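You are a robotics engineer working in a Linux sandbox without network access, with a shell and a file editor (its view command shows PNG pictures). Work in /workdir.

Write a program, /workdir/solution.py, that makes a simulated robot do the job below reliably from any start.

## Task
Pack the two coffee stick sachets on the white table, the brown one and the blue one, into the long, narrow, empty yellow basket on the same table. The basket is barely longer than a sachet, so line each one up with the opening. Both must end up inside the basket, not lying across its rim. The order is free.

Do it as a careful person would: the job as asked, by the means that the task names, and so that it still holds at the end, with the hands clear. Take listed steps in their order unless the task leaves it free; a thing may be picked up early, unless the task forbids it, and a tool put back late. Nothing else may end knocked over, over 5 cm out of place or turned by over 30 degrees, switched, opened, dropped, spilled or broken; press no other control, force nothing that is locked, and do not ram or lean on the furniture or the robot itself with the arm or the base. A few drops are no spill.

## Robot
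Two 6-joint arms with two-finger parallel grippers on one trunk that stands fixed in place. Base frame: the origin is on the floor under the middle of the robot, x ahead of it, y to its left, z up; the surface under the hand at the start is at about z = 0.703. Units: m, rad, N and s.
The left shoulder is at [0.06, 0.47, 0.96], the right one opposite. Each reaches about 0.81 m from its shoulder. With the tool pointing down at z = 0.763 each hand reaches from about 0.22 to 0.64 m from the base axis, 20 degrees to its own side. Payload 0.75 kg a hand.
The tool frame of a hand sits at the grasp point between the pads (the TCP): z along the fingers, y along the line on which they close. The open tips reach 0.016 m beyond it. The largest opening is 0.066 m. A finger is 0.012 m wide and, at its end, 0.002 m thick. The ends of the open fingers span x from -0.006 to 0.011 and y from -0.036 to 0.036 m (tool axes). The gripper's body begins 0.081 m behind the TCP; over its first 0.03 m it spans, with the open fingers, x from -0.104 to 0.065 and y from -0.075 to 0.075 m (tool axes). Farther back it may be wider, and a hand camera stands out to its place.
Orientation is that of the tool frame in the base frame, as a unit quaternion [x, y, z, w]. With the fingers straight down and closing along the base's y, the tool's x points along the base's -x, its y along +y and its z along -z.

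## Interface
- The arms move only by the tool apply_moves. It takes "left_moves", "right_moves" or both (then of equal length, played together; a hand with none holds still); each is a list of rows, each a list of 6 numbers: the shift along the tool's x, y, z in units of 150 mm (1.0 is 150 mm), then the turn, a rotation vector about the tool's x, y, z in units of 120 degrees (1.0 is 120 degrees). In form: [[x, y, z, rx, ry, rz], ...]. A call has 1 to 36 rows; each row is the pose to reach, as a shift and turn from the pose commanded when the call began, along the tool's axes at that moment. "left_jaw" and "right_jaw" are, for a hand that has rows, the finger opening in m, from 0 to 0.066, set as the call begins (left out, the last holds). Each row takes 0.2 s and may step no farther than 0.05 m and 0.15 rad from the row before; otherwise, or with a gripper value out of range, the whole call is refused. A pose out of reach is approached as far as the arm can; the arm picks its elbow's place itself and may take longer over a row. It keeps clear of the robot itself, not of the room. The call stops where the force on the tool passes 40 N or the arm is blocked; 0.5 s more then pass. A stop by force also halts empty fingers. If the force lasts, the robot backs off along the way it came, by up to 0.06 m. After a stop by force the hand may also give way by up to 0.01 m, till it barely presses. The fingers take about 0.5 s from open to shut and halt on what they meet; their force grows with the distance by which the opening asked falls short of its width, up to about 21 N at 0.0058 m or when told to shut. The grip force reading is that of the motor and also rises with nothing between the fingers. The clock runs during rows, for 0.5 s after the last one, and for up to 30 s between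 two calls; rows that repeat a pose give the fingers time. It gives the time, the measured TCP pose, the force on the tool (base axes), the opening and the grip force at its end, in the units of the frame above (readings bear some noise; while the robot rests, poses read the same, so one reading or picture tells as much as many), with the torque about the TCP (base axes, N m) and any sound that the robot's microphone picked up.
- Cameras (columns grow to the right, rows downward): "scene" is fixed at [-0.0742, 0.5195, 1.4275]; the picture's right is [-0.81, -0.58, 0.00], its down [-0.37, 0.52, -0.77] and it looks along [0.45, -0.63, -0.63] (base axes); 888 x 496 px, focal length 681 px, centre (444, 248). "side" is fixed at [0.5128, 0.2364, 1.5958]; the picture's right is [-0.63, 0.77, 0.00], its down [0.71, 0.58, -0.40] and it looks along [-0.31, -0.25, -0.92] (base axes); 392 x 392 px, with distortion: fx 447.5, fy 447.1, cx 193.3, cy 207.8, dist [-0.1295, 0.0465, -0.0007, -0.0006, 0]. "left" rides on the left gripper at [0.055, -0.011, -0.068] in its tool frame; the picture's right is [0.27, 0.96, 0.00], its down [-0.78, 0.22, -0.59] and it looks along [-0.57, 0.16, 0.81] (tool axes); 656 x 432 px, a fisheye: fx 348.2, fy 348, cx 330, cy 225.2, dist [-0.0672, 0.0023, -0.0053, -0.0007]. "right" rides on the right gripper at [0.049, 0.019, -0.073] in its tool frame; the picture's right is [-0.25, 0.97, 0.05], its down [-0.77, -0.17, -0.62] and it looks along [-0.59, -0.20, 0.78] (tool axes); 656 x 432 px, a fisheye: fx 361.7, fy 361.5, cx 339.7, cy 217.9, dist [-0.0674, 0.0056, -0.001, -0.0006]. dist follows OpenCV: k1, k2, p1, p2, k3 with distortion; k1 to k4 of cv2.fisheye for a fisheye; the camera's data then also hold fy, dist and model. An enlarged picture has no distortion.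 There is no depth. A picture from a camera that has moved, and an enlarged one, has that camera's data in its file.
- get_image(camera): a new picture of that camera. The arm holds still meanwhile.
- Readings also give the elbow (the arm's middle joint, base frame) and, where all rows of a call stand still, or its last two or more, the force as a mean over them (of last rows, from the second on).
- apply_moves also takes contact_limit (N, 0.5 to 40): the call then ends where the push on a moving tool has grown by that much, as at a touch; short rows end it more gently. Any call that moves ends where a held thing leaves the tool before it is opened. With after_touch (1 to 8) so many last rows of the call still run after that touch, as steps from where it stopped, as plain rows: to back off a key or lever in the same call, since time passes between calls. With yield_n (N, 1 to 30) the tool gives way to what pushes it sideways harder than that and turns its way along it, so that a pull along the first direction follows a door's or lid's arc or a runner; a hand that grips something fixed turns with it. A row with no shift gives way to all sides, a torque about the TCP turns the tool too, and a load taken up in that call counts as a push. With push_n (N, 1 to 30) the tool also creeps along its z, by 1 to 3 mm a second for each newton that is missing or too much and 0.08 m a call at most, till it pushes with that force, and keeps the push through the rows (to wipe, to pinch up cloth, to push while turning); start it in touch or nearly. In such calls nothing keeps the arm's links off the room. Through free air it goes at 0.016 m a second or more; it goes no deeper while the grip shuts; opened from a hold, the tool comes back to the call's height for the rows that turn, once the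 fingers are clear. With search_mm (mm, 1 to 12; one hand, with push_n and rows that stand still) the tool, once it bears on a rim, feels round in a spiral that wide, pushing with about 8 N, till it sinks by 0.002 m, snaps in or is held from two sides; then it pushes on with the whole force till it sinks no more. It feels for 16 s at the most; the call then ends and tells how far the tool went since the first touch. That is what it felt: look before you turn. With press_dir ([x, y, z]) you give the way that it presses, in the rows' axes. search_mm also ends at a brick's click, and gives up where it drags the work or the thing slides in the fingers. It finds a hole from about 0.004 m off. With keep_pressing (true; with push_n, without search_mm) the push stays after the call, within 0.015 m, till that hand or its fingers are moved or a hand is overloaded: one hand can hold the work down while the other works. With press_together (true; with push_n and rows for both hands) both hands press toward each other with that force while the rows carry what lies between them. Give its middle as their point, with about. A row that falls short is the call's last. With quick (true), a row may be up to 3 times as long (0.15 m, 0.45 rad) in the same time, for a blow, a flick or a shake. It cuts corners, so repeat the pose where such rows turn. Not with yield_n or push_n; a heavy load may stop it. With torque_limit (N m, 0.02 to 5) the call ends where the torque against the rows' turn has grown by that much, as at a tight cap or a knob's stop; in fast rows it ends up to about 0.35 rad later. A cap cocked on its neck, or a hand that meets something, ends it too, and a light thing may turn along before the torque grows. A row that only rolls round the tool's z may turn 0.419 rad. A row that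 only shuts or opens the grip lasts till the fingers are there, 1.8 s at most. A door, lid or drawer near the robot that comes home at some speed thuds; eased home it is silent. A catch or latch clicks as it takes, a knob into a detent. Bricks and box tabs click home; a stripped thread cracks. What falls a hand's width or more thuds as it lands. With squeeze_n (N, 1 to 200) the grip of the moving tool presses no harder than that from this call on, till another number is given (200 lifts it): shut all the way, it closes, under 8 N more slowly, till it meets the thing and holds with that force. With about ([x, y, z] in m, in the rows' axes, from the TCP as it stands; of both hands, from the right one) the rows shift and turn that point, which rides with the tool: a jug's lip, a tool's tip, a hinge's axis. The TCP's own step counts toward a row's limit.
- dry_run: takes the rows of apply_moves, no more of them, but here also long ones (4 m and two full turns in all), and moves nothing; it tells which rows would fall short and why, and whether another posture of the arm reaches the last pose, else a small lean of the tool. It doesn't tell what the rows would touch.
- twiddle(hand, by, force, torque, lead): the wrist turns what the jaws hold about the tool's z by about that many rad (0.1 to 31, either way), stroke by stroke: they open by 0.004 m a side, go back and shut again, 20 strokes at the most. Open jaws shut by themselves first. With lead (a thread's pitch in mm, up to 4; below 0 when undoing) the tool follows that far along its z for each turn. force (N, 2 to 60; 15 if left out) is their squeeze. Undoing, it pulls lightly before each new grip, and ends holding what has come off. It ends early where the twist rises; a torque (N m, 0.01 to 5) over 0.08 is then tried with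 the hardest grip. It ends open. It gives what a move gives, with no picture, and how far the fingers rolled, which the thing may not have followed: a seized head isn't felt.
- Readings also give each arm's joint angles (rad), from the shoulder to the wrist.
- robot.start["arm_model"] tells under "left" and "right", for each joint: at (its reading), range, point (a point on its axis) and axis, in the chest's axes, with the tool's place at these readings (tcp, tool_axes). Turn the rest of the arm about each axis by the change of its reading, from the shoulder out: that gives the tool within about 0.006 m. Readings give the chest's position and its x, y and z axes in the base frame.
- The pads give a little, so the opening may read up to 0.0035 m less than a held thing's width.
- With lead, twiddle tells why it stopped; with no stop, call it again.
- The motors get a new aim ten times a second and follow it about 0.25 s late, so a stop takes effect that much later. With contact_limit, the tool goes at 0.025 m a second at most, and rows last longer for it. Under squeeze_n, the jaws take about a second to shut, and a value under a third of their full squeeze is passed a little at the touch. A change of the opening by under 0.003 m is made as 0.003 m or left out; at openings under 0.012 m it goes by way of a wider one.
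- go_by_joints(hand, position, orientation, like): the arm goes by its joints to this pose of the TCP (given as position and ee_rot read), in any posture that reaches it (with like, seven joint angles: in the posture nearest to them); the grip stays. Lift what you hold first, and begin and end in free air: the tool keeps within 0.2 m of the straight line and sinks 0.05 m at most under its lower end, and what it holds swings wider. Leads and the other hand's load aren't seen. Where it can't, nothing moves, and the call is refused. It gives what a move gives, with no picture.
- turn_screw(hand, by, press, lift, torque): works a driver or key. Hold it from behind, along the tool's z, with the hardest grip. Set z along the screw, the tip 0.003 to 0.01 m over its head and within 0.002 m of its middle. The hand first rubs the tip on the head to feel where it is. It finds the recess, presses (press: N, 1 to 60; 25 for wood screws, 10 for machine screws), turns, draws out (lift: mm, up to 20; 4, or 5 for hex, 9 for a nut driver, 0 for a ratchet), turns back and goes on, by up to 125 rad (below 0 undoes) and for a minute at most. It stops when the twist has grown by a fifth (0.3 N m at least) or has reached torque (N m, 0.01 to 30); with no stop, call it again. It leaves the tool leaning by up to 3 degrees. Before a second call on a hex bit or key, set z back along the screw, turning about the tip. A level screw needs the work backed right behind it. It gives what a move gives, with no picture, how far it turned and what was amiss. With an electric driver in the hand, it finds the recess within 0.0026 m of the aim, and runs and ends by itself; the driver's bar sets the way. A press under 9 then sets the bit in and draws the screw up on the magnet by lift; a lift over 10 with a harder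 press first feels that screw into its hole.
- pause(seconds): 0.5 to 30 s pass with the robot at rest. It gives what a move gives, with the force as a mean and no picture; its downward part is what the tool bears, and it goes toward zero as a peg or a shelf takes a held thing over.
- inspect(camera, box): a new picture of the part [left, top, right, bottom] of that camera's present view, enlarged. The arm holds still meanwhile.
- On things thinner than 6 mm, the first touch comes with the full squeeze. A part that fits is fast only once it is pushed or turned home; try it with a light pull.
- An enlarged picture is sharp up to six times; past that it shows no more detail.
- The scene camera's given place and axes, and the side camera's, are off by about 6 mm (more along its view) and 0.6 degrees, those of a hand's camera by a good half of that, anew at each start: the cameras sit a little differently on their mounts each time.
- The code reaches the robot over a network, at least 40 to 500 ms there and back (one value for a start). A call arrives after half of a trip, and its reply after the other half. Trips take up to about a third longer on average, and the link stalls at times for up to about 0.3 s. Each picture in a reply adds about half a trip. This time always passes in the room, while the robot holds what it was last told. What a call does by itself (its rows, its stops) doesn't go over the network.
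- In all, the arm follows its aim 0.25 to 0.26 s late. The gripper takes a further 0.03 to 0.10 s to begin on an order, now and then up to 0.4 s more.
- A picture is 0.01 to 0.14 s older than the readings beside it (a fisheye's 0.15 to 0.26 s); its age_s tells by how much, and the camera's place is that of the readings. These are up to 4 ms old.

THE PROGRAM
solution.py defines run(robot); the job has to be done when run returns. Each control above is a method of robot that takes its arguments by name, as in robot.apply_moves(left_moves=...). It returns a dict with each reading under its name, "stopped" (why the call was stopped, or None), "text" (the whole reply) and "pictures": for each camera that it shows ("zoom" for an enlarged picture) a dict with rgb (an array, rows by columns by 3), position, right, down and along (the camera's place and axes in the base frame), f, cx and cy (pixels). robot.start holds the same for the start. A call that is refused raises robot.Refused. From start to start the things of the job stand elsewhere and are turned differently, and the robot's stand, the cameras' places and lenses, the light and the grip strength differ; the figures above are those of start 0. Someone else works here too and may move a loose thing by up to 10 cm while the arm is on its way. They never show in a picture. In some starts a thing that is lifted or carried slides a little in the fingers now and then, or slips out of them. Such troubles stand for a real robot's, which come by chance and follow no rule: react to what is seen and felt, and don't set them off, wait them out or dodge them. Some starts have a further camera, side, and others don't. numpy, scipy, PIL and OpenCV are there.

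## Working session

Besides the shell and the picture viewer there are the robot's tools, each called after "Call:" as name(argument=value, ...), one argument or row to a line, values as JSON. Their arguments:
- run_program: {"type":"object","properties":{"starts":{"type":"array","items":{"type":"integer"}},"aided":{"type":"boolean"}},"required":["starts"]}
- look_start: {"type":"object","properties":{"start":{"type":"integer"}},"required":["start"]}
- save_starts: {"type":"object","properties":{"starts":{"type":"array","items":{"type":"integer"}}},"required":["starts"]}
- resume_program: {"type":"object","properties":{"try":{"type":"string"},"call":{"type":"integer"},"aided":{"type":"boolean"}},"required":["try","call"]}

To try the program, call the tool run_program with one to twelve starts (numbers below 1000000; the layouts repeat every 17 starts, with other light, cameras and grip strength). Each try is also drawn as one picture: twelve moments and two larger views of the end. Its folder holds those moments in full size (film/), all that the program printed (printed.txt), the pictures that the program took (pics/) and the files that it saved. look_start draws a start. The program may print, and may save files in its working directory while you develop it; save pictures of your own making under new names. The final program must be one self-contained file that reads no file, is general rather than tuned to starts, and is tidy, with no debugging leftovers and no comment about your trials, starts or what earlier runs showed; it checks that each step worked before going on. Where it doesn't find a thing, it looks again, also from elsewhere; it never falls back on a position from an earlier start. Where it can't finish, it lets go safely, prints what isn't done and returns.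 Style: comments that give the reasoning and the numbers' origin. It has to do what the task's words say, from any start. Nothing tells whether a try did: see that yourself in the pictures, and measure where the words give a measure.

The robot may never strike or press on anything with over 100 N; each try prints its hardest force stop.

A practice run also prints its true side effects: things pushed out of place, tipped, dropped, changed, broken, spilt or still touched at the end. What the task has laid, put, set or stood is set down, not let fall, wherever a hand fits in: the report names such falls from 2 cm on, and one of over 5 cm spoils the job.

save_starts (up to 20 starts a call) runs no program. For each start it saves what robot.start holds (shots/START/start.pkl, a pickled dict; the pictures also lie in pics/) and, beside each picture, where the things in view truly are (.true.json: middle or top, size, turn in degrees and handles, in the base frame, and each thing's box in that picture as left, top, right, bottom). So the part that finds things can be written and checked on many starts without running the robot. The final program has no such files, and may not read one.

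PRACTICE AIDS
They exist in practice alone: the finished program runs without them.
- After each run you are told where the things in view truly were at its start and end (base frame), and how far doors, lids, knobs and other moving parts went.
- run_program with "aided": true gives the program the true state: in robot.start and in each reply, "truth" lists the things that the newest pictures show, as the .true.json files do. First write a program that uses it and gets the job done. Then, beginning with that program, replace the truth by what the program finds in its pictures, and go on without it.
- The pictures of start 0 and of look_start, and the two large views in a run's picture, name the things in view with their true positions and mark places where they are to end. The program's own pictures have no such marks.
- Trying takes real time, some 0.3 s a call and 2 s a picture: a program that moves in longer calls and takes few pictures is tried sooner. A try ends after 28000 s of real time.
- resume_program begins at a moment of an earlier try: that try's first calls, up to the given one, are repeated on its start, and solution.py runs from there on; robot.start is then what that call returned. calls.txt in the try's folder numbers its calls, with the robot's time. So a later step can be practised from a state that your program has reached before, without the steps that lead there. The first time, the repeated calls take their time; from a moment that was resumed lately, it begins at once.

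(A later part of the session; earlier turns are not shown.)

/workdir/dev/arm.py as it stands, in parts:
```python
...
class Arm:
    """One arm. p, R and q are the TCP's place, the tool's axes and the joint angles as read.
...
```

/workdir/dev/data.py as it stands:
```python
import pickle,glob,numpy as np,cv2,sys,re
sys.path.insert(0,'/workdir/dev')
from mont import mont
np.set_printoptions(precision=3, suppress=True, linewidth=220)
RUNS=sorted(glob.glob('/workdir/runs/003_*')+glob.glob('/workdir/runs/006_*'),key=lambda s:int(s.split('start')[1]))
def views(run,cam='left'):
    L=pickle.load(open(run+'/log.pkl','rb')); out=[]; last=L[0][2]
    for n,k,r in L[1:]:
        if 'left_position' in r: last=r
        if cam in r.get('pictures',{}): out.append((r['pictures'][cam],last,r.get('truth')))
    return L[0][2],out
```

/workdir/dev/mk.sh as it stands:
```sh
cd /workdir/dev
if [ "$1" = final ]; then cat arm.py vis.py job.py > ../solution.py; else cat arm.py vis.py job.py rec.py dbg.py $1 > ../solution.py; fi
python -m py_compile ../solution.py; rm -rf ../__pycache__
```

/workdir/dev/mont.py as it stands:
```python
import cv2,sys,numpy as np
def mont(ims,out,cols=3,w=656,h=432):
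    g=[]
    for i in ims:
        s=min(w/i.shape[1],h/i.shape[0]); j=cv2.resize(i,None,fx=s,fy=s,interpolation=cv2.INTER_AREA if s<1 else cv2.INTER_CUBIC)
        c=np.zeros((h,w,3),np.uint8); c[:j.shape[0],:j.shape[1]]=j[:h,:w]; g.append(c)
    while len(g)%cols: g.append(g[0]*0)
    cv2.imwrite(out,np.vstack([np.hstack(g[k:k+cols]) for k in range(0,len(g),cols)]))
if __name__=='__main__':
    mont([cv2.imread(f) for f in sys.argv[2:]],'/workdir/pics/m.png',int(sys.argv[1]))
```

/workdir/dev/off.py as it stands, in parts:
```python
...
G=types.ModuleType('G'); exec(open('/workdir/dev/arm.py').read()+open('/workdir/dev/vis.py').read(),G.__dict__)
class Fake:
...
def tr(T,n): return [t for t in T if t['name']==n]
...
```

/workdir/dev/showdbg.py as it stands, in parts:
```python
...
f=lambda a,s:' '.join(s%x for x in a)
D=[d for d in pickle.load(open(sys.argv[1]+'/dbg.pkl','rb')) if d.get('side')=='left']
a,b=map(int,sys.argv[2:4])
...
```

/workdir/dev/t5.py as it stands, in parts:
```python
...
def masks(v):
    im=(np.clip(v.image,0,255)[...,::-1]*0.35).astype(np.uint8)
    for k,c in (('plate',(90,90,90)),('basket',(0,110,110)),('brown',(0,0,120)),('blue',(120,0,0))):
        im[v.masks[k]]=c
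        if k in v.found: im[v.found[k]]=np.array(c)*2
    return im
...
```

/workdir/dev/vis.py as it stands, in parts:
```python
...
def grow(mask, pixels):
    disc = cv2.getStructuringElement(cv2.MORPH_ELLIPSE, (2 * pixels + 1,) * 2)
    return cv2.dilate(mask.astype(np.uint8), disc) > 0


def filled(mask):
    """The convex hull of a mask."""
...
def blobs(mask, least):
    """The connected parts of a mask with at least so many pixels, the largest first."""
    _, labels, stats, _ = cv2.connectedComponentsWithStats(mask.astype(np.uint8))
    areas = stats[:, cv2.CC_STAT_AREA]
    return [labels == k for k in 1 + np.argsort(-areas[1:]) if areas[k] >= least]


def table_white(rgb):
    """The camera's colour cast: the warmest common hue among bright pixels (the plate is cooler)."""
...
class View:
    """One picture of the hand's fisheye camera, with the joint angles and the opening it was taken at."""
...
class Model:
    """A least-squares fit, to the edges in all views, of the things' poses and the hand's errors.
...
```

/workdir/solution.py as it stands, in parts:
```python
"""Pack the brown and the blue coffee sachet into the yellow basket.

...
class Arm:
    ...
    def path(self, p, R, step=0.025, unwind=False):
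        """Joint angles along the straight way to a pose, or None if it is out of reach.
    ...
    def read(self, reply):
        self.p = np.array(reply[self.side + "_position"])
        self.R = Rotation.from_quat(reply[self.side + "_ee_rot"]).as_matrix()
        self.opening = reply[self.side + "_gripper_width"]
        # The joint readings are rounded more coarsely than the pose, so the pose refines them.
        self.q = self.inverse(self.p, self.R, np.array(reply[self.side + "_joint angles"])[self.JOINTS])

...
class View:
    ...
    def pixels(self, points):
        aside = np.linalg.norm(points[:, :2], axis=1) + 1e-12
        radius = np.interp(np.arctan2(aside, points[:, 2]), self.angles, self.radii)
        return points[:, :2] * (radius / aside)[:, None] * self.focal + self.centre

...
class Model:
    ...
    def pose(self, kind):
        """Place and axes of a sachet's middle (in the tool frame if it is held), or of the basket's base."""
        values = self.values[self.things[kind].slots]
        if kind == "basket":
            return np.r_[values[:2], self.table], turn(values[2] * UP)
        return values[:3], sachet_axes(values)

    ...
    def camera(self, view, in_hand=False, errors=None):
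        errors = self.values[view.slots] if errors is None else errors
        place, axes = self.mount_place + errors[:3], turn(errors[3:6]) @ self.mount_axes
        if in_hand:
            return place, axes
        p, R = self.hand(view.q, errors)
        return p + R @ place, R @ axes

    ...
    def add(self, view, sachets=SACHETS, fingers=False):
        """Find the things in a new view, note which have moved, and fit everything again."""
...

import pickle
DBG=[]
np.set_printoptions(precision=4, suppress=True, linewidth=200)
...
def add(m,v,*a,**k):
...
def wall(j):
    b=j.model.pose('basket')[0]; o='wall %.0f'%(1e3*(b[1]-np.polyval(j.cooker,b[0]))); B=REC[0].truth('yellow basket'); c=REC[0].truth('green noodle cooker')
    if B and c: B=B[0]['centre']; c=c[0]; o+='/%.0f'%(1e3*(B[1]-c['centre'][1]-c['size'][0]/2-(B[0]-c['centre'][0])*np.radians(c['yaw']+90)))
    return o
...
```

```bash
cd /workdir && cat > dev/d.sh <<'E'
# usage: d.sh run [from] [to]
grep -v -E 'creep<|survey|study' /workdir/runs/$1/dbg.txt | sed -e 's/look_while_inserting<pla/lwi/' -e 's/ bad= / /' -e 's/ new= / /' -e 's/rot [0-9.]* //' | sed -n "${2:-1},${3:-999}p" | cut -c1-190
E
sh dev/d.sh 010_start5 | grep -v '   go'
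```

```text
   grip 20.0 -> 19.8 0.1
GRASP brown 0.94 -0.34 0.02 (0.01, 0.15, 0.0) cpu 0.1 L 110.2 wall 88/80
   grip 30.7 -> 30.8 0.3
V5 c27 pick fit=ba,bl,br,pl br 390 176 18 -0.33 -0.04 0.28 bl 393 196 15 -0.37 0.01 0.08 true 382 171 19 t20;385 191 14 t7
V6 c29 pick fit=bl,br,pl br 391 176 18 -0.33 -0.04 0.29 bl 393 195 15 -0.37 0.01 0.08 true 382 171 19 t20;385 191 14 t7
   grip 0.0 -> 18.9 5.1
   grip 0.0 -> 18.9 5.2
V7 c35 pick fit=ba,bl,br,pl held -6.4 0.1 11.5 | -0.01 -0.16 0.03 rel -6.2 157.4 78.8 true -1.7 155.0 79.0 tilt 19 dyaw -16 B 365 -3 703 t0
   plan 0.00 18 wall 88/80
V8 c37 place fit=ba,br,pl bad=bl held -6.1 0.1 11.1 | -0.01 -0.16 0.03 rel 23.8 -0.8 88.6 true 25.1 -1.1 89.0 tilt 12 dyaw 0 B 365 -3 703 t0 slid=0[-4 1]
   plan 0.15 20 wall 84/80
V9 c41 lwi fit=ba,br,pl held -6.2 0.1 11.2 | -0.01 -0.16 0.03 rel 0.5 -1.1 60.0 true 1.0 -1.0 60.0 tilt 13 dyaw -2 B 365 -3 703 t0 slid=0[-5 1]
V10 c43 lwi fit=ba,br,pl held -6.2 0.1 11.3 | -0.01 -0.16 0.03 rel -0.7 -0.7 58.3 true 0.0 0.0 58.0 tilt 13 dyaw -1 B 365 -3 703 t0 slid=0[-5 1]
V11 c46 place fit=ba bad=br held -6.3 0.1 11.4 | -0.01 -0.16 0.03 rel -1.1 -5.0 25.5 true 0.2 -5.0 25.0 tilt 7 dyaw 0 B 365 -3 703 t0
SETBACK no clear sight of the brown sachet
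V12 c50  fit=ba,bl,br,pl held -5.6 0.2 11.9 | 0.00 -0.19 0.03 rel -19.3 26.8 145.7 true -18.0 27.3 146.0 tilt 8 dyaw 3 B 365 -3 703 t0
   plan 0.15 20 wall 83/80
V13 c52 place fit=ba,br,pl held -5.7 0.2 11.9 | 0.00 -0.19 0.02 rel 21.1 2.6 87.7 true 21.9 2.8 88.0 tilt 14 dyaw -1 B 365 -3 703 t0 slid=0[-2 0]
   plan 0.15 20 wall 87/80
V14 c56 lwi fit=ba,br,pl held -5.7 0.2 11.9 | 0.00 -0.19 0.03 rel -0.5 -0.6 58.5 true -1.0 -0.0 58.0 tilt 15 dyaw -1 B 365 -3 703 t0 slid=0[-3 0]
V15 c59 place fit=ba bad=br held -5.7 0.2 12.0 | 0.00 -0.19 0.02 rel -1.4 -4.2 24.5 true -1.8 -5.1 24.0 tilt 8 dyaw -1 B 365 -2 703 t0
SETBACK no clear sight of the brown sachet
V16 c63  fit=ba,bl,br,pl held -5.7 0.2 13.7 | 0.00 -0.14 0.03 rel -18.0 28.7 143.0 true -17.1 28.4 141.0 tilt 11 dyaw 3 B 364 -1 703 t0
   plan 0.00 16 wall 87/82
V17 c65 place fit=ba,br,pl bad=bl held -5.7 0.2 13.6 | 0.00 -0.14 0.02 rel 21.3 -0.7 86.4 true 22.1 -1.2 86.0 tilt 13 dyaw 1 B 364 -1 703 t0 slid=0[-2 0]
   plan 0.00 16 wall 87/82
V18 c69 lwi fit=ba,br,pl held -5.7 0.2 13.6 | 0.00 -0.14 0.03 rel -0.3 -0.2 57.9 true -1.0 -0.0 57.0 tilt 13 dyaw 1 B 364 -1 703 t0 slid=0[-3 -0]
V19 c72 place fit=ba bad=br held -5.7 0.2 13.6 | 0.00 -0.14 0.02 rel -0.6 2.2 18.9 true -0.1 2.0 18.0 tilt 5 dyaw 0 B 362 1 703 t0
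SETBACK no clear sight of the brown sachet
V20 c76  fit=bl,br,pl bad=ba held -5.7 0.3 13.8 | 0.00 -0.14 0.02 rel -18.6 27.3 146.8 true -16.0 25.4 143.0 tilt 12 dyaw 3 B 362 2 703 t0
   plan 0.15 18 wall 96/85
V23 c82 place fit=ba,br,pl held -5.5 0.3 13.6 | 0.00 -0.14 0.02 rel 24.7 0.7 85.3 true 25.0 0.1 85.0 tilt 15 dyaw -1 B 362 2 703 t0 slid=0[-2 0]
   plan 0.15 18 wall 97/85
V24 c86 lwi fit=ba,br,pl held -5.6 0.3 13.7 | 0.00 -0.14 0.02 rel 0.9 -1.4 59.2 true 0.0 0.0 58.0 tilt 16 dyaw -2 B 362 2 703 t0 slid=0[-3 0]
V25 c90 lwi fit=ba,br,pl held -5.6 0.3 13.8 | 0.00 -0.14 0.02 rel -1.1 0.4 59.1 true -2.0 0.9 59.0 tilt 17 dyaw -1 B 362 2 703 t0 slid=0[-3 0]
V26 c93 place fit=ba bad=br held -5.6 0.3 13.7 | 0.00 -0.14 0.02 rel -0.4 -5.9 21.4 true -0.7 -6.0 21.0 tilt 11 dyaw 0 B 360 4 703 t0
SETBACK no clear sight of the brown sachet
V27 c97  fit=bl,br bad=ba,pl held -5.5 0.3 13.7 | 0.00 -0.15 0.02 rel -20.6 32.1 143.8 true -17.4 29.2 140.0 tilt 11 dyaw 3 B 360 4 703 t0
   plan 0.15 18 wall 99/87
V29 c101 place fit=ba,br bad=pl held -6.1 0.5 17.0 | -0.00 -0.04 0.03 rel 21.7 -1.4 78.2 true 22.1 -0.9 77.0 tilt 20 dyaw -1 B 360 4 703 t0 slid=1[-20 1]
   plan 0.10 12 wall 99/87
V30 c105 lwi fit=ba,br,pl new=ba held -6.1 0.5 17.0 | -0.00 -0.04 0.02 rel 0.5 -1.2 57.0 true 0.0 0.0 57.0 tilt 15 dyaw -1 B 360 4 703 t0 slid=0[-2 0]
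V31 c109 lwi fit=ba,br,pl held -6.1 0.5 17.1 | -0.00 -0.04 0.03 rel 0.1 0.4 58.0 true -1.1 0.9 58.0 tilt 15 dyaw -1 B 360 5 703 t0 slid=0[-2 0]
V32 c112 place fit=ba bad=br held -6.2 0.5 17.1 | -0.00 -0.04 0.02 rel -0.3 -4.1 18.1 true -0.7 -4.1 18.0 tilt 8 dyaw -1 B 360 5 703 t0
SETBACK no clear sight of the brown sachet
V33 c116  fit=ba,bl,br,pl held -6.7 0.3 17.4 | 0.00 -0.04 0.02 rel -19.1 26.6 138.4 true -19.2 27.6 139.0 tilt 18 dyaw 4 B 360 5 703 t0
   plan 0.10 12 wall 105/88
V34 c118 place fit=ba,br,pl held -6.7 0.3 17.4 | 0.00 -0.04 0.02 rel 17.9 4.2 87.0 true 17.8 3.4 87.0 tilt 14 dyaw -1 B 360 5 703 t0 slid=0[-2 0]
   plan 0.15 12 wall 101/88
V35 c122 lwi fit=ba,br,pl held -6.7 0.3 17.4 | 0.00 -0.04 0.02 rel -0.1 -0.1 57.6 true 0.0 0.0 56.0 tilt 19 dyaw -2 B 360 5 703 t0 slid=0[-4 1]
V36 c125 place fit=ba bad=br held -6.7 0.3 17.4 | 0.00 -0.04 0.02 rel -0.0 -7.6 19.6 true -0.4 -8.1 18.0 tilt 12 dyaw -1 B 360 5 703 t0
SETBACK no clear sight of the brown sachet
V37 c129  fit=ba,bl,br,pl held -6.9 -0.0 21.1 | 0.01 0.06 0.03 rel -17.2 28.2 135.8 true -17.3 28.7 136.0 tilt 25 dyaw 4 B 360 5 703 t0
   plan 0.20 8 wall 101/88
V38 c131 place fit=ba,br,pl held -6.9 -0.0 21.1 | 0.01 0.06 0.03 rel 20.1 1.5 89.3 true 21.0 0.7 89.0 tilt 19 dyaw -3 B 360 5 703 t0 slid=0[-5 0]
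   plan 0.20 8 wall 101/88
V39 c135 lwi fit=ba,br,pl held -6.9 -0.0 21.1 | 0.01 0.06 0.03 rel -1.2 -0.1 58.3 true -0.9 -1.1 57.0 tilt 23 dyaw -2 B 360 5 703 t0 slid=0[-7 2]
V40 c138 place fit=ba bad=br held -6.9 -0.0 21.1 | 0.01 0.06 0.03 rel 0.7 -9.1 14.9 true 0.7 -9.0 15.0 tilt 12 dyaw -1 B 360 4 703 t0
SETBACK no clear sight of the brown sachet
SETBACK a move was stopped (stopped in row 4 (left hand): the held thing left the tool; the commanded pose is now the measured one)
V41 c144 check_basket fit=ba,bl,br,pl br 380 2 9 -0.09 0.12 -0.02 bl 399 196 15 -0.39 0.01 0.05 true 361 -4 7 t0;384 191 14 t7
PACKED ['brown']
GRASP blue 0.93 -0.38 -0.01 (0.01, 0.15, 0.0) cpu 0.1 L 109.8 wall 106/88
   grip 30.6 -> 29.9 0.0
V45 c159 pick fit=ba,bl,pl bl 398 196 15 -0.39 0.01 0.07 true 361 -4 7 t0;384 191 14 t7
V46 c163 pick fit=ba,bl,pl bl 398 196 15 -0.39 0.01 0.08 true 361 -4 7 t0;384 191 14 t7
   grip 0.0 -> 18.5 7.4
   grip 0.0 -> 18.5 6.8
V47 c169 pick fit=ba,bl,pl held -6.6 0.2 14.0 | -0.00 -0.19 -0.00 rel 6.6 181.0 78.6 true 7.8 181.2 80.0 tilt 6 dyaw -17 B 360 5 703 t0
   plan 0.15 18 wall 106/88
V48 c171 place fit=ba,bl bad=pl held -7.3 0.2 15.6 | 0.00 -0.08 0.02 rel 19.7 0.8 88.0 true 20.0 0.6 88.0 tilt 22 dyaw -2 B 360 5 703 t0 slid=1[-17 3]
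   plan 0.15 14 wall 106/88
V49 c175 lwi fit=ba,bl bad=pl held -7.3 0.2 15.6 | 0.00 -0.08 0.02 rel 0.1 -0.8 60.3 true 0.1 -1.0 60.0 tilt 16 dyaw -2 B 360 5 703 t0 slid=0[-4 -0]
V50 c178 place fit=ba,bl,pl new=pl held -6.0 0.3 19.5 | 0.01 -0.20 0.02 rel 0.8 -7.4 17.6 true -0.4 -8.1 21.0 tilt 9 dyaw -1 B 360 5 703 t0 slid=1[-10 -1]
   grip 25.6 -> 25.5 0.0
V51 c184 check_basket fit=ba,bl bad=pl,br new=pl bl 376 4 15 -0.08 -0.04 0.02 true 361 -3 7 t0;359 -2 15 t0
PACKED ['blue', 'brown']
```

```bash
cd /workdir && python dev/mont.py 2 runs/010_start5/v{11,19,50,51}.jpg; for s in 0 1 11; do sh dev/d.sh 010_start$s | grep -v -E '   go|grip'; done
```

```text
GRASP brown 0.98 0.19 -0.06 (0.01, 0.15, 0.0) cpu 0.1 L 111.5 wall 79/76
V5 c24 pick fit=ba,bl,br,pl br 380 122 19 0.19 0.06 0.19 bl 384 151 15 1.01 -0.06 -0.06 true 383 123 18 t10;386 151 14 t5
V6 c27 pick fit=ba,bl,br,pl br 380 122 19 0.19 0.06 0.18 bl 384 150 14 1.01 -0.06 -0.04 true 383 123 18 t10;386 151 14 t5
V7 c33 pick fit=ba,bl,br,pl held -5.7 -0.0 11.7 | 0.00 -0.17 0.01 rel -35.9 113.9 77.1 true -35.4 112.5 76.0 tilt 12 dyaw 34 B 366 -5 703 t0
   plan 0.20 20 wall 79/76
V8 c37 place fit=ba,bl,br,pl held -5.6 -0.0 11.6 | 0.00 -0.18 0.01 rel 23.0 0.6 90.6 true 22.8 0.7 89.0 tilt 17 dyaw -2 B 366 -5 703 t0 slid=0[-4 1]
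   plan 0.20 20 wall 80/76
V9 c41 lwi fit=ba,bl,br,pl held -5.5 -0.0 11.6 | 0.00 -0.18 0.01 rel -0.5 0.9 59.8 true -0.4 0.9 59.0 tilt 18 dyaw -2 B 366 -5 703 t0 slid=0[-6 1]
V10 c44 place fit=ba,bl,br,pl held -5.5 -0.1 11.5 | 0.00 -0.18 0.01 rel -1.1 -8.6 26.1 true -0.3 -8.9 25.0 tilt 13 dyaw 0 B 365 -4 703 t0 slid=0[-6 -0]
V11 c50 check_basket fit=ba,bl,br,pl br 363 -12 11 -0.42 0.12 -0.02 bl 386 151 14 1.00 -0.07 -0.05 true 361 -11 7 t0;386 151 14 t5
PACKED ['brown']
GRASP blue 0.54 0.84 0.07 (0.01, 0.15, 0.0) cpu 0.1 L 110.6 wall 76/77
V15 c63 pick fit=ba,bl,pl bl 385 151 14 1.01 -0.07 -0.06 true 361 -11 7 t0;386 151 14 t5
V16 c66 pick fit=ba,bl,pl bl 385 151 13 1.01 -0.07 -0.05 true 361 -11 7 t0;386 151 14 t5
V17 c72 pick fit=ba,bl,pl held -7.2 0.0 14.6 | 0.03 -0.19 0.01 rel -50.1 150.3 81.6 true -49.7 149.0 84.0 tilt 5 dyaw 83 B 365 -4 703 t0
   plan 0.10 16 wall 77/77
V18 c75 place fit=ba,bl,pl held -7.1 0.0 14.6 | 0.03 -0.19 0.01 rel 19.6 0.5 86.1 true 18.4 0.9 88.0 tilt 15 dyaw -1 B 365 -4 703 t0 slid=0[-4 2]
   plan 0.10 16 wall 77/77
V19 c79 lwi fit=ba,bl,pl held -7.1 0.0 14.6 | 0.03 -0.19 0.01 rel 0.0 -0.4 61.3 true -1.3 0.5 63.0 tilt 16 dyaw 0 B 365 -4 703 t0 slid=0[-4 3]
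V20 c82 place fit=ba,bl bad=pl held -7.1 0.0 14.6 | 0.03 -0.19 0.01 rel 0.2 -4.7 23.2 true -0.1 -4.5 24.0 tilt 8 dyaw 1 B 365 -4 703 t0 slid=0[-6 0]
V21 c88 check_basket fit=ba,bl,pl bad=br bl 363 -8 20 -0.48 -0.11 0.02 true 361 -11 7 t0;363 -8 15 t0
PACKED ['brown', 'blue']
GRASP brown 0.99 0.13 -0.00 (0.01, 0.15, 0.0) cpu 0.1 L 124.3 wall 71/66
V5 c24 pick fit=ba,bl,br,pl br 426 226 20 0.12 0.00 0.09 bl 434 172 20 0.12 -0.01 -0.05 true 420 222 20 t6;427 168 20 t6
V6 c27 pick fit=ba,br,pl bad=bl br 426 226 20 0.13 0.01 0.10 true 420 222 20 t6;427 168 20 t6
V7 c29 pick fit=ba,br,pl bad=bl br 426 226 19 0.13 0.01 0.11 true 420 222 20 t6;427 168 20 t6
V8 c35 pick fit=ba,bl,br,pl held -2.5 0.1 13.2 | 0.02 -0.21 0.01 rel 76.2 201.0 85.7 true 76.4 200.1 88.0 tilt 7 dyaw -3 B 375 10 701 t0
   plan 0.25 22 wall 72/66
V9 c37 place fit=ba,bl,br,pl held -2.7 0.2 13.4 | 0.02 -0.21 0.01 rel 20.8 1.3 102.8 true 19.4 0.8 103.0 tilt 20 dyaw -3 B 375 10 701 t0 slid=0[-5 2]
   plan 0.40 28 wall 65/66
V10 c41 lwi fit=ba,br,pl held -2.7 0.2 13.4 | 0.02 -0.21 0.01 rel 0.5 0.7 70.3 true -1.0 0.2 71.0 tilt 27 dyaw -5 B 375 10 701 t0 slid=0[-8 2]
V11 c45 lwi fit=ba,br,pl held -2.6 0.2 13.3 | 0.02 -0.21 0.01 rel -1.2 -1.2 70.1 true -2.3 -1.6 70.0 tilt 27 dyaw -5 B 375 10 701 t0 slid=0[-8 2]
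V12 c47 place fit=ba,br held -2.6 0.2 13.3 | 0.02 -0.21 0.01 rel -1.4 -18.8 37.6 true -2.1 -18.9 37.0 tilt 23 dyaw -1 B 374 10 701 t0 slid=0[-9 0]
V13 c53 check_basket fit=ba,bl,br,pl br 387 -8 14 0.11 0.07 0.03 bl 436 171 20 0.12 -0.00 -0.07 true 377 -13 8 t0;427 169 20 t6
PACKED ['brown']
GRASP blue 0.99 0.12 0.00 (0.01, 0.15, 0.0) cpu 0.1 L 124.0 wall 80/65
V17 c66 pick fit=ba,bl,pl bl 436 172 20 0.12 -0.00 -0.07 true 377 -13 8 t0;427 169 20 t6
V18 c68 pick fit=ba,bl,pl bl 436 172 20 0.12 -0.00 -0.08 true 377 -13 8 t0;427 169 20 t6
V19 c74 pick fit=ba,bl,pl held -4.6 0.2 12.3 | 0.01 -0.20 -0.01 rel 77.9 154.7 87.7 true 78.7 154.4 88.0 tilt 6 dyaw -2 B 374 9 701 t0
   plan 0.15 21 wall 80/65
V20 c76 place fit=ba,bl,pl held -4.6 0.2 12.3 | 0.01 -0.20 -0.01 rel 22.2 2.8 98.2 true 21.7 2.6 98.0 tilt 17 dyaw -2 B 374 9 701 t0 slid=0[-4 2]
   plan 0.20 21 wall 80/65
V21 c80 lwi fit=ba,bl bad=pl held -3.9 0.6 12.5 | 0.02 -0.20 -0.00 rel -1.3 -1.7 69.3 true -3.1 -0.5 68.0 tilt 20 dyaw -3 B 374 9 701 t0 slid=1[-85 0]
V22 c83 place fit=ba,bl bad=pl held -3.1 1.5 14.4 | 0.03 -0.26 0.07 rel 2.4 -12.2 28.2 true -0.6 -10.0 29.0 tilt 15 dyaw -1 B 374 9 701 t0 slid=1[-83 -2]
V23 c89 check_basket fit=ba,bl,br,pl br 388 -11 3 0.15 -0.07 -0.09 bl 381 12 14 0.15 -0.16 -0.11 true 377 -13 8 t0;373 10 13 t22
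PACKED ['blue', 'brown']
GRASP brown 0.99 0.17 0.00 (0.01, 0.15, 0.0) cpu 0.1 L 113.4 wall 95/72
V5 c24 pick fit=ba,br,pl bad=bl br 416 177 23 0.16 -0.00 0.05 true 410 177 23 t6;410 178 16 t6
V6 c28 pick fit=ba,br,pl bad=bl br 417 177 23 0.16 -0.01 0.07 true 410 177 23 t6;410 178 16 t6
V7 c34 pick fit=ba,bl,br,pl held -7.8 -0.0 14.8 | -0.00 -0.18 0.02 rel -56.5 204.0 45.2 true -59.6 203.3 48.0 tilt 6 dyaw 31 B 388 -8 694 t0
V8 c36 pick fit=ba,bl,br,pl held -7.8 -0.0 14.8 | -0.00 -0.18 0.02 rel -56.8 201.5 83.2 true -59.2 200.2 86.0 tilt 6 dyaw 31 B 388 -8 694 t0 slid=0[-1 1]
   plan 0.15 16 wall 95/72
V9 c39 place fit=ba,bl,br,pl held -7.8 -0.0 14.9 | -0.00 -0.18 0.02 rel 15.1 0.4 90.1 true 16.7 0.9 93.0 tilt 14 dyaw -2 B 388 -8 694 t0 slid=0[-3 2]
   plan 0.15 16 wall 74/72
V10 c43 lwi fit=ba,br,pl bad=bl held -7.8 -0.0 14.9 | -0.00 -0.18 0.02 rel -1.6 0.1 58.8 true 0.0 0.0 61.0 tilt 14 dyaw -2 B 388 -8 694 t0 slid=0[-5 2]
V11 c46 place fit=ba,br,pl held -7.8 -0.0 14.9 | -0.00 -0.18 0.02 rel 0.1 -6.8 26.1 true 1.5 -6.9 28.0 tilt 9 dyaw 0 B 391 -9 694 t0 slid=0[-5 1]
V12 c52 check_basket fit=ba,br,pl bad=bl br 395 -15 11 -0.31 0.03 -0.01 true 390 -13 8 t0;409 178 16 t7
PACKED ['brown']
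GRASP blue 0.99 0.12 -0.02 (0.01, 0.15, 0.0) cpu 0.1 L 113.4 wall 68/71
V16 c65 pick fit=ba,bl,pl bl 416 177 15 0.11 0.02 0.06 true 390 -13 8 t0;409 178 16 t7
V17 c68 pick fit=ba,bl,pl bl 416 177 15 0.12 0.02 0.07 true 390 -13 8 t0;409 178 16 t7
V18 c74 pick fit=ba,bl,pl held -6.6 0.0 12.0 | 0.00 -0.16 0.02 rel -47.2 178.8 80.5 true -48.5 179.4 84.0 tilt 8 dyaw 28 B 391 -9 694 t0
   plan 0.20 20 wall 68/71
V19 c76 place fit=ba,bl,pl held -6.6 0.0 12.0 | 0.00 -0.16 0.02 rel 19.0 1.3 89.9 true 20.5 2.4 94.0 tilt 15 dyaw -1 B 391 -9 694 t0 slid=0[-3 1]
   plan 0.20 20 wall 68/71
V20 c80 lwi fit=ba,bl bad=pl held -6.6 0.0 12.0 | 0.00 -0.16 0.02 rel 0.0 -1.0 63.8 true 1.3 -0.6 67.0 tilt 16 dyaw -1 B 391 -9 694 t0 slid=0[-3 2]
V21 c83 place fit=ba,bl,pl held -6.6 0.0 12.0 | 0.00 -0.16 0.02 rel -0.9 -9.9 26.2 true 0.4 -9.5 29.0 tilt 10 dyaw 0 B 391 -9 694 t0 slid=0[-6 -0]
V22 c89 check_basket fit=ba,bl,pl bad=br bl 395 -19 17 -0.36 -0.04 0.01 true 390 -12 8 t0;389 -17 16 t0
PACKED ['blue', 'brown']
```

View /workdir/pics/m.png

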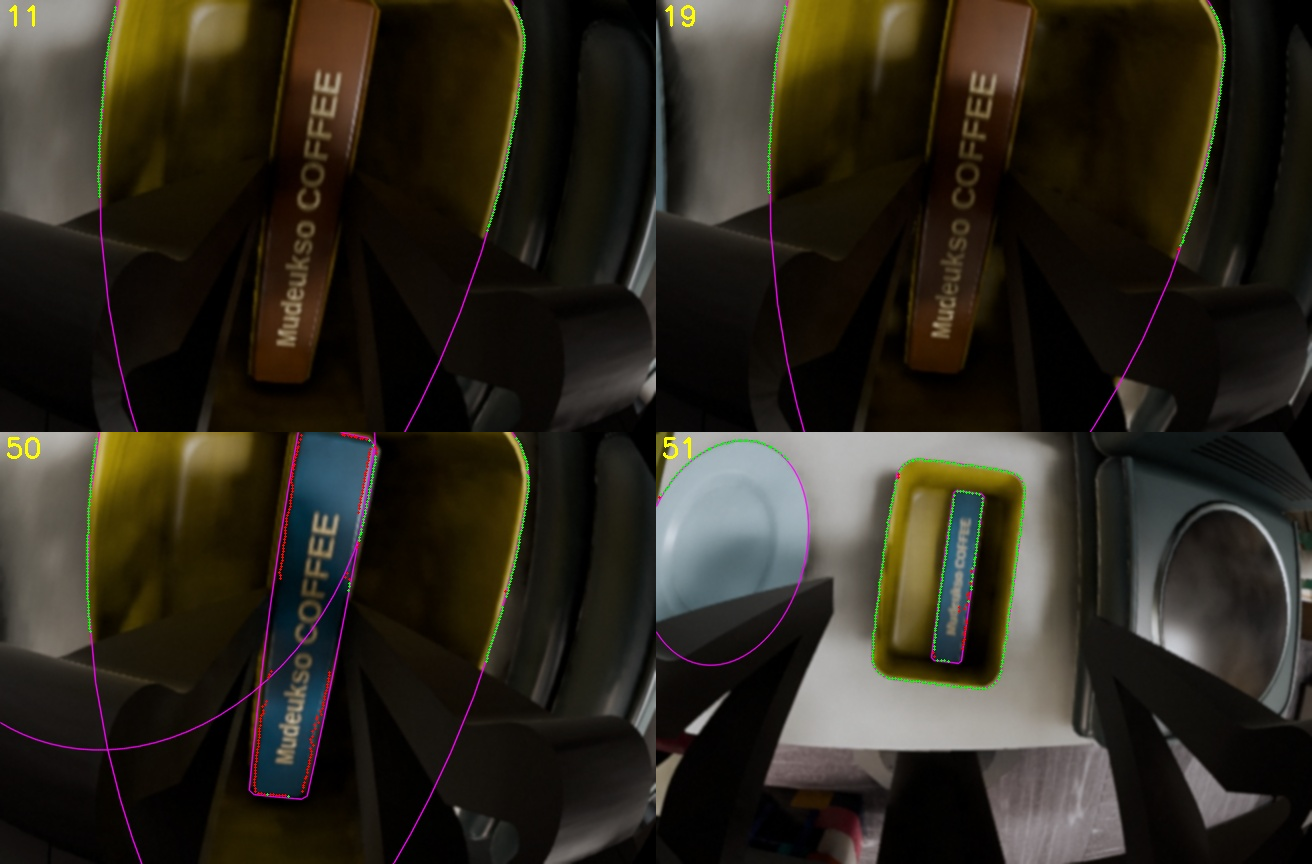

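```bash
cd /workdir/dev && cat > t8.py <<'E'
from off import *
for run in sys.argv[1:]:
    run='/workdir/runs/'+run; st,V=views(run); arm=G.Arm(Fake(st),'left'); m=G.Model(arm,st['pictures']['left']); w=G.table_white(V[0][0]['rgb']); ref=None; o=[]
    for l in open(run+'/dbg.txt'):
        if l.startswith('GRASP'): kind=l.split()[1]; ref=None; o.append('\n '+kind)
        if l[0]=='V' and ' held ' in l:
            i=int(l.split()[0][1:]); v=G.View(V[i][0],arm.q,0.02,w)
            g=np.log(v.image.min(2)+15); d=cv2.GaussianBlur(g,(0,0),1.0)-cv2.GaussianBlur(g,(0,0),4)
            if ref is None:
                M=v.masks[kind].copy(); M[:, :230]=0; M[:,480:]=0; M=~G.grow(~G.filled(G.blobs(G.grow(M,4),100)[0]),16)
            else: o.append('%d:%.2f'%(i,np.corrcoef(ref[M],d[M])[0,1]))
            ref=d
    print(run,' '.join(o[:48]))
E
python t8.py 010_start5 010_start1 010_start0 010_start11 009_start8
```

```text
/workdir/runs/010_start5 
 brown 8:0.39 9:0.55 10:0.94 11:0.73 12:0.56 13:0.60 14:0.55 15:0.73 16:0.38 17:0.59 18:0.47 19:0.64 20:0.56 21:0.63 22:0.79 23:0.50 24:0.67 25:0.80 26:0.69 27:0.54 28:0.47 29:0.53 30:0.61 31:0.88 32:0.71 33:0.56 34:0.58 35:0.41 36:0.70 37:0.41 38:0.52 39:0.32 40:0.46 
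 blue 48:0.79 49:0.98 50:0.97
/workdir/runs/010_start1 
 brown 9:0.75 10:0.87 11:0.98 12:0.95 
 blue 20:0.92 21:0.98 22:0.95
/workdir/runs/010_start0 
 brown 8:0.42 9:0.68 10:0.76 
 blue 18:0.41 19:0.98 20:0.82
/workdir/runs/010_start11 
 brown 8:0.99 9:0.88 10:0.99 11:0.86 
 blue 19:0.88 20:0.99 21:0.89
/workdir/runs/009_start8 
 brown 8:0.66 9:0.61 10:0.57 11:0.58 12:0.58 13:0.66 14:0.72 
 blue 22:0.98 23:0.94 24:0.91 25:0.93 26:0.98 27:0.94 28:0.89 29:0.93 30:0.98 31:0.98 32:0.94 33:0.90 34:0.93 35:0.98 36:0.98 37:0.93 38:0.90 39:0.92 40:0.98 41:0.98 42:0.99 43:0.94 44:0.90 45:0.93 46:0.97 47:0.99 48:0.94 49:0.91 50:0.93 51:0.97 52:0.94 53:0.90 54:0.93 55:0.97 56:0.94 57:0.90 58:0.93 59:0.98 60:0.94
```

```bash
cd /workdir/dev && cat > rp.py <<'E'
"""replay a run's model events with the current vision code"""
from off import *
import os,tempfile
class Rp:
    class Refused(Exception): pass
    def __init__(s,L): s.L=L; s.i=0; s.start=L[0][2]
    def __getattr__(s,n):
        def f(**k):
            s.i+=1; assert s.L[s.i][0]==n,(s.i,n,s.L[s.i][0]); return s.L[s.i][2]
        return f
def events(run):
    L=pickle.load(open(run+'/log.pkl','rb')); E=pickle.load(open(run+'/dbg.pkl','rb'))
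    if not E:
        src=open(run+'/solution.py').read(); src=src[:src.index('\nimport pickle')]; M=types.ModuleType('M'); exec(src,M.__dict__); r=Rp(L); depth=[0]
        def hook(n):
            o=getattr(M.Model,n)
            def f(m,*a):
                if not depth[0]: E.append((n,r.i,(a[0].q,a[0].opening)+a[1:] if n=='add' else a))
                depth[0]+=1
                try: return o(m,*a)
                finally: depth[0]-=1
            setattr(M.Model,n,f)
        for n in('add','take','let_go'): hook(n)
        M.print=lambda *a:None
        M.run(r); pickle.dump(E,open('/tmp/ev_'+os.path.basename(run),'wb'))
    return L,E
def replay(run):
    run='/workdir/runs/'+run; c='/tmp/ev_'+os.path.basename(run)
    L,E=(pickle.load(open(run+'/log.pkl','rb')),pickle.load(open(c,'rb'))) if os.path.exists(c) else events(run)
    st=L[0][2]; arm=G.Arm(Fake(st),'left'); m=G.Model(arm,st['pictures']['left']); w=None; m.st=st
    for n,i,a in E:
        if n!='add': getattr(m,n)(*a); continue
        p=L[i][2]['pictures']['left']; w=G.table_white(p['rgb']) if w is None else w
        v=G.View(p,a[0],a[1],w); v.T=L[i][2].get('truth') or []; v.all=[t for _,_,r in L[i::-1] for t in r.get('truth',[])]; old=dict(m.things); m.add(v,*a[2:]); v.new=[k for k in old if old[k] is not m.things[k]]
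        yield m,v
E
cat > t9.py <<'E'
from rp import *
from multiprocessing import Pool
def one(run):
    ims=[]
    for m,v in replay(run):
        if len(m.views)>22: break
        b=np.array(tr(v.all,'yellow basket')[0]['centre']); c=tr(v.all,'green noodle cooker')[0]; off=m.pose('basket')[0]-b
        X,Y=np.meshgrid(b[0]+off[0]+np.arange(0.15,-0.12,-0.002),b[1]+off[1]-np.arange(0.02,0.15,0.001),indexing='ij'); P=np.stack([X,Y,0*X+m.table],-1).reshape(-1,3)
        pl,ax=m.camera(v); u=v.pixels((P-pl)@ax).reshape(*X.shape,2).astype(np.float32)
        l=cv2.remap(v.light*~v.hidden,u,None,1); im=cv2.cvtColor(np.clip(255*l**0.6,0,255).astype(np.uint8),8); im[(l<0.18)&(l>0),0]+=80
        ww=c['centre'][1]+c['size'][0]/2+(X[:,0]-off[0]-c['centre'][0])*np.radians(c['yaw']+90)
        im[np.arange(0,len(X),3),np.clip((b[1]-ww[::3])*1000-20,0,129).astype(int)]=(0,0,255)
        if len(m.views)-1 in(0,1,3,4,7,8,9,10,11,12,13): ims.append(im)
    return np.hstack(ims)
with Pool(2) as P: cv2.imwrite('/workdir/pics/m.png',np.vstack(P.map(one,sys.argv[1:])))
E
export OMP_NUM_THREADS=1 OPENBLAS_NUM_THREADS=1; time python t9.py 010_start0 010_start1 010_start5 010_start11 009_start8
```

```text
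real	1m10.564s
user	1m51.016s
sys	0m1.462s
```

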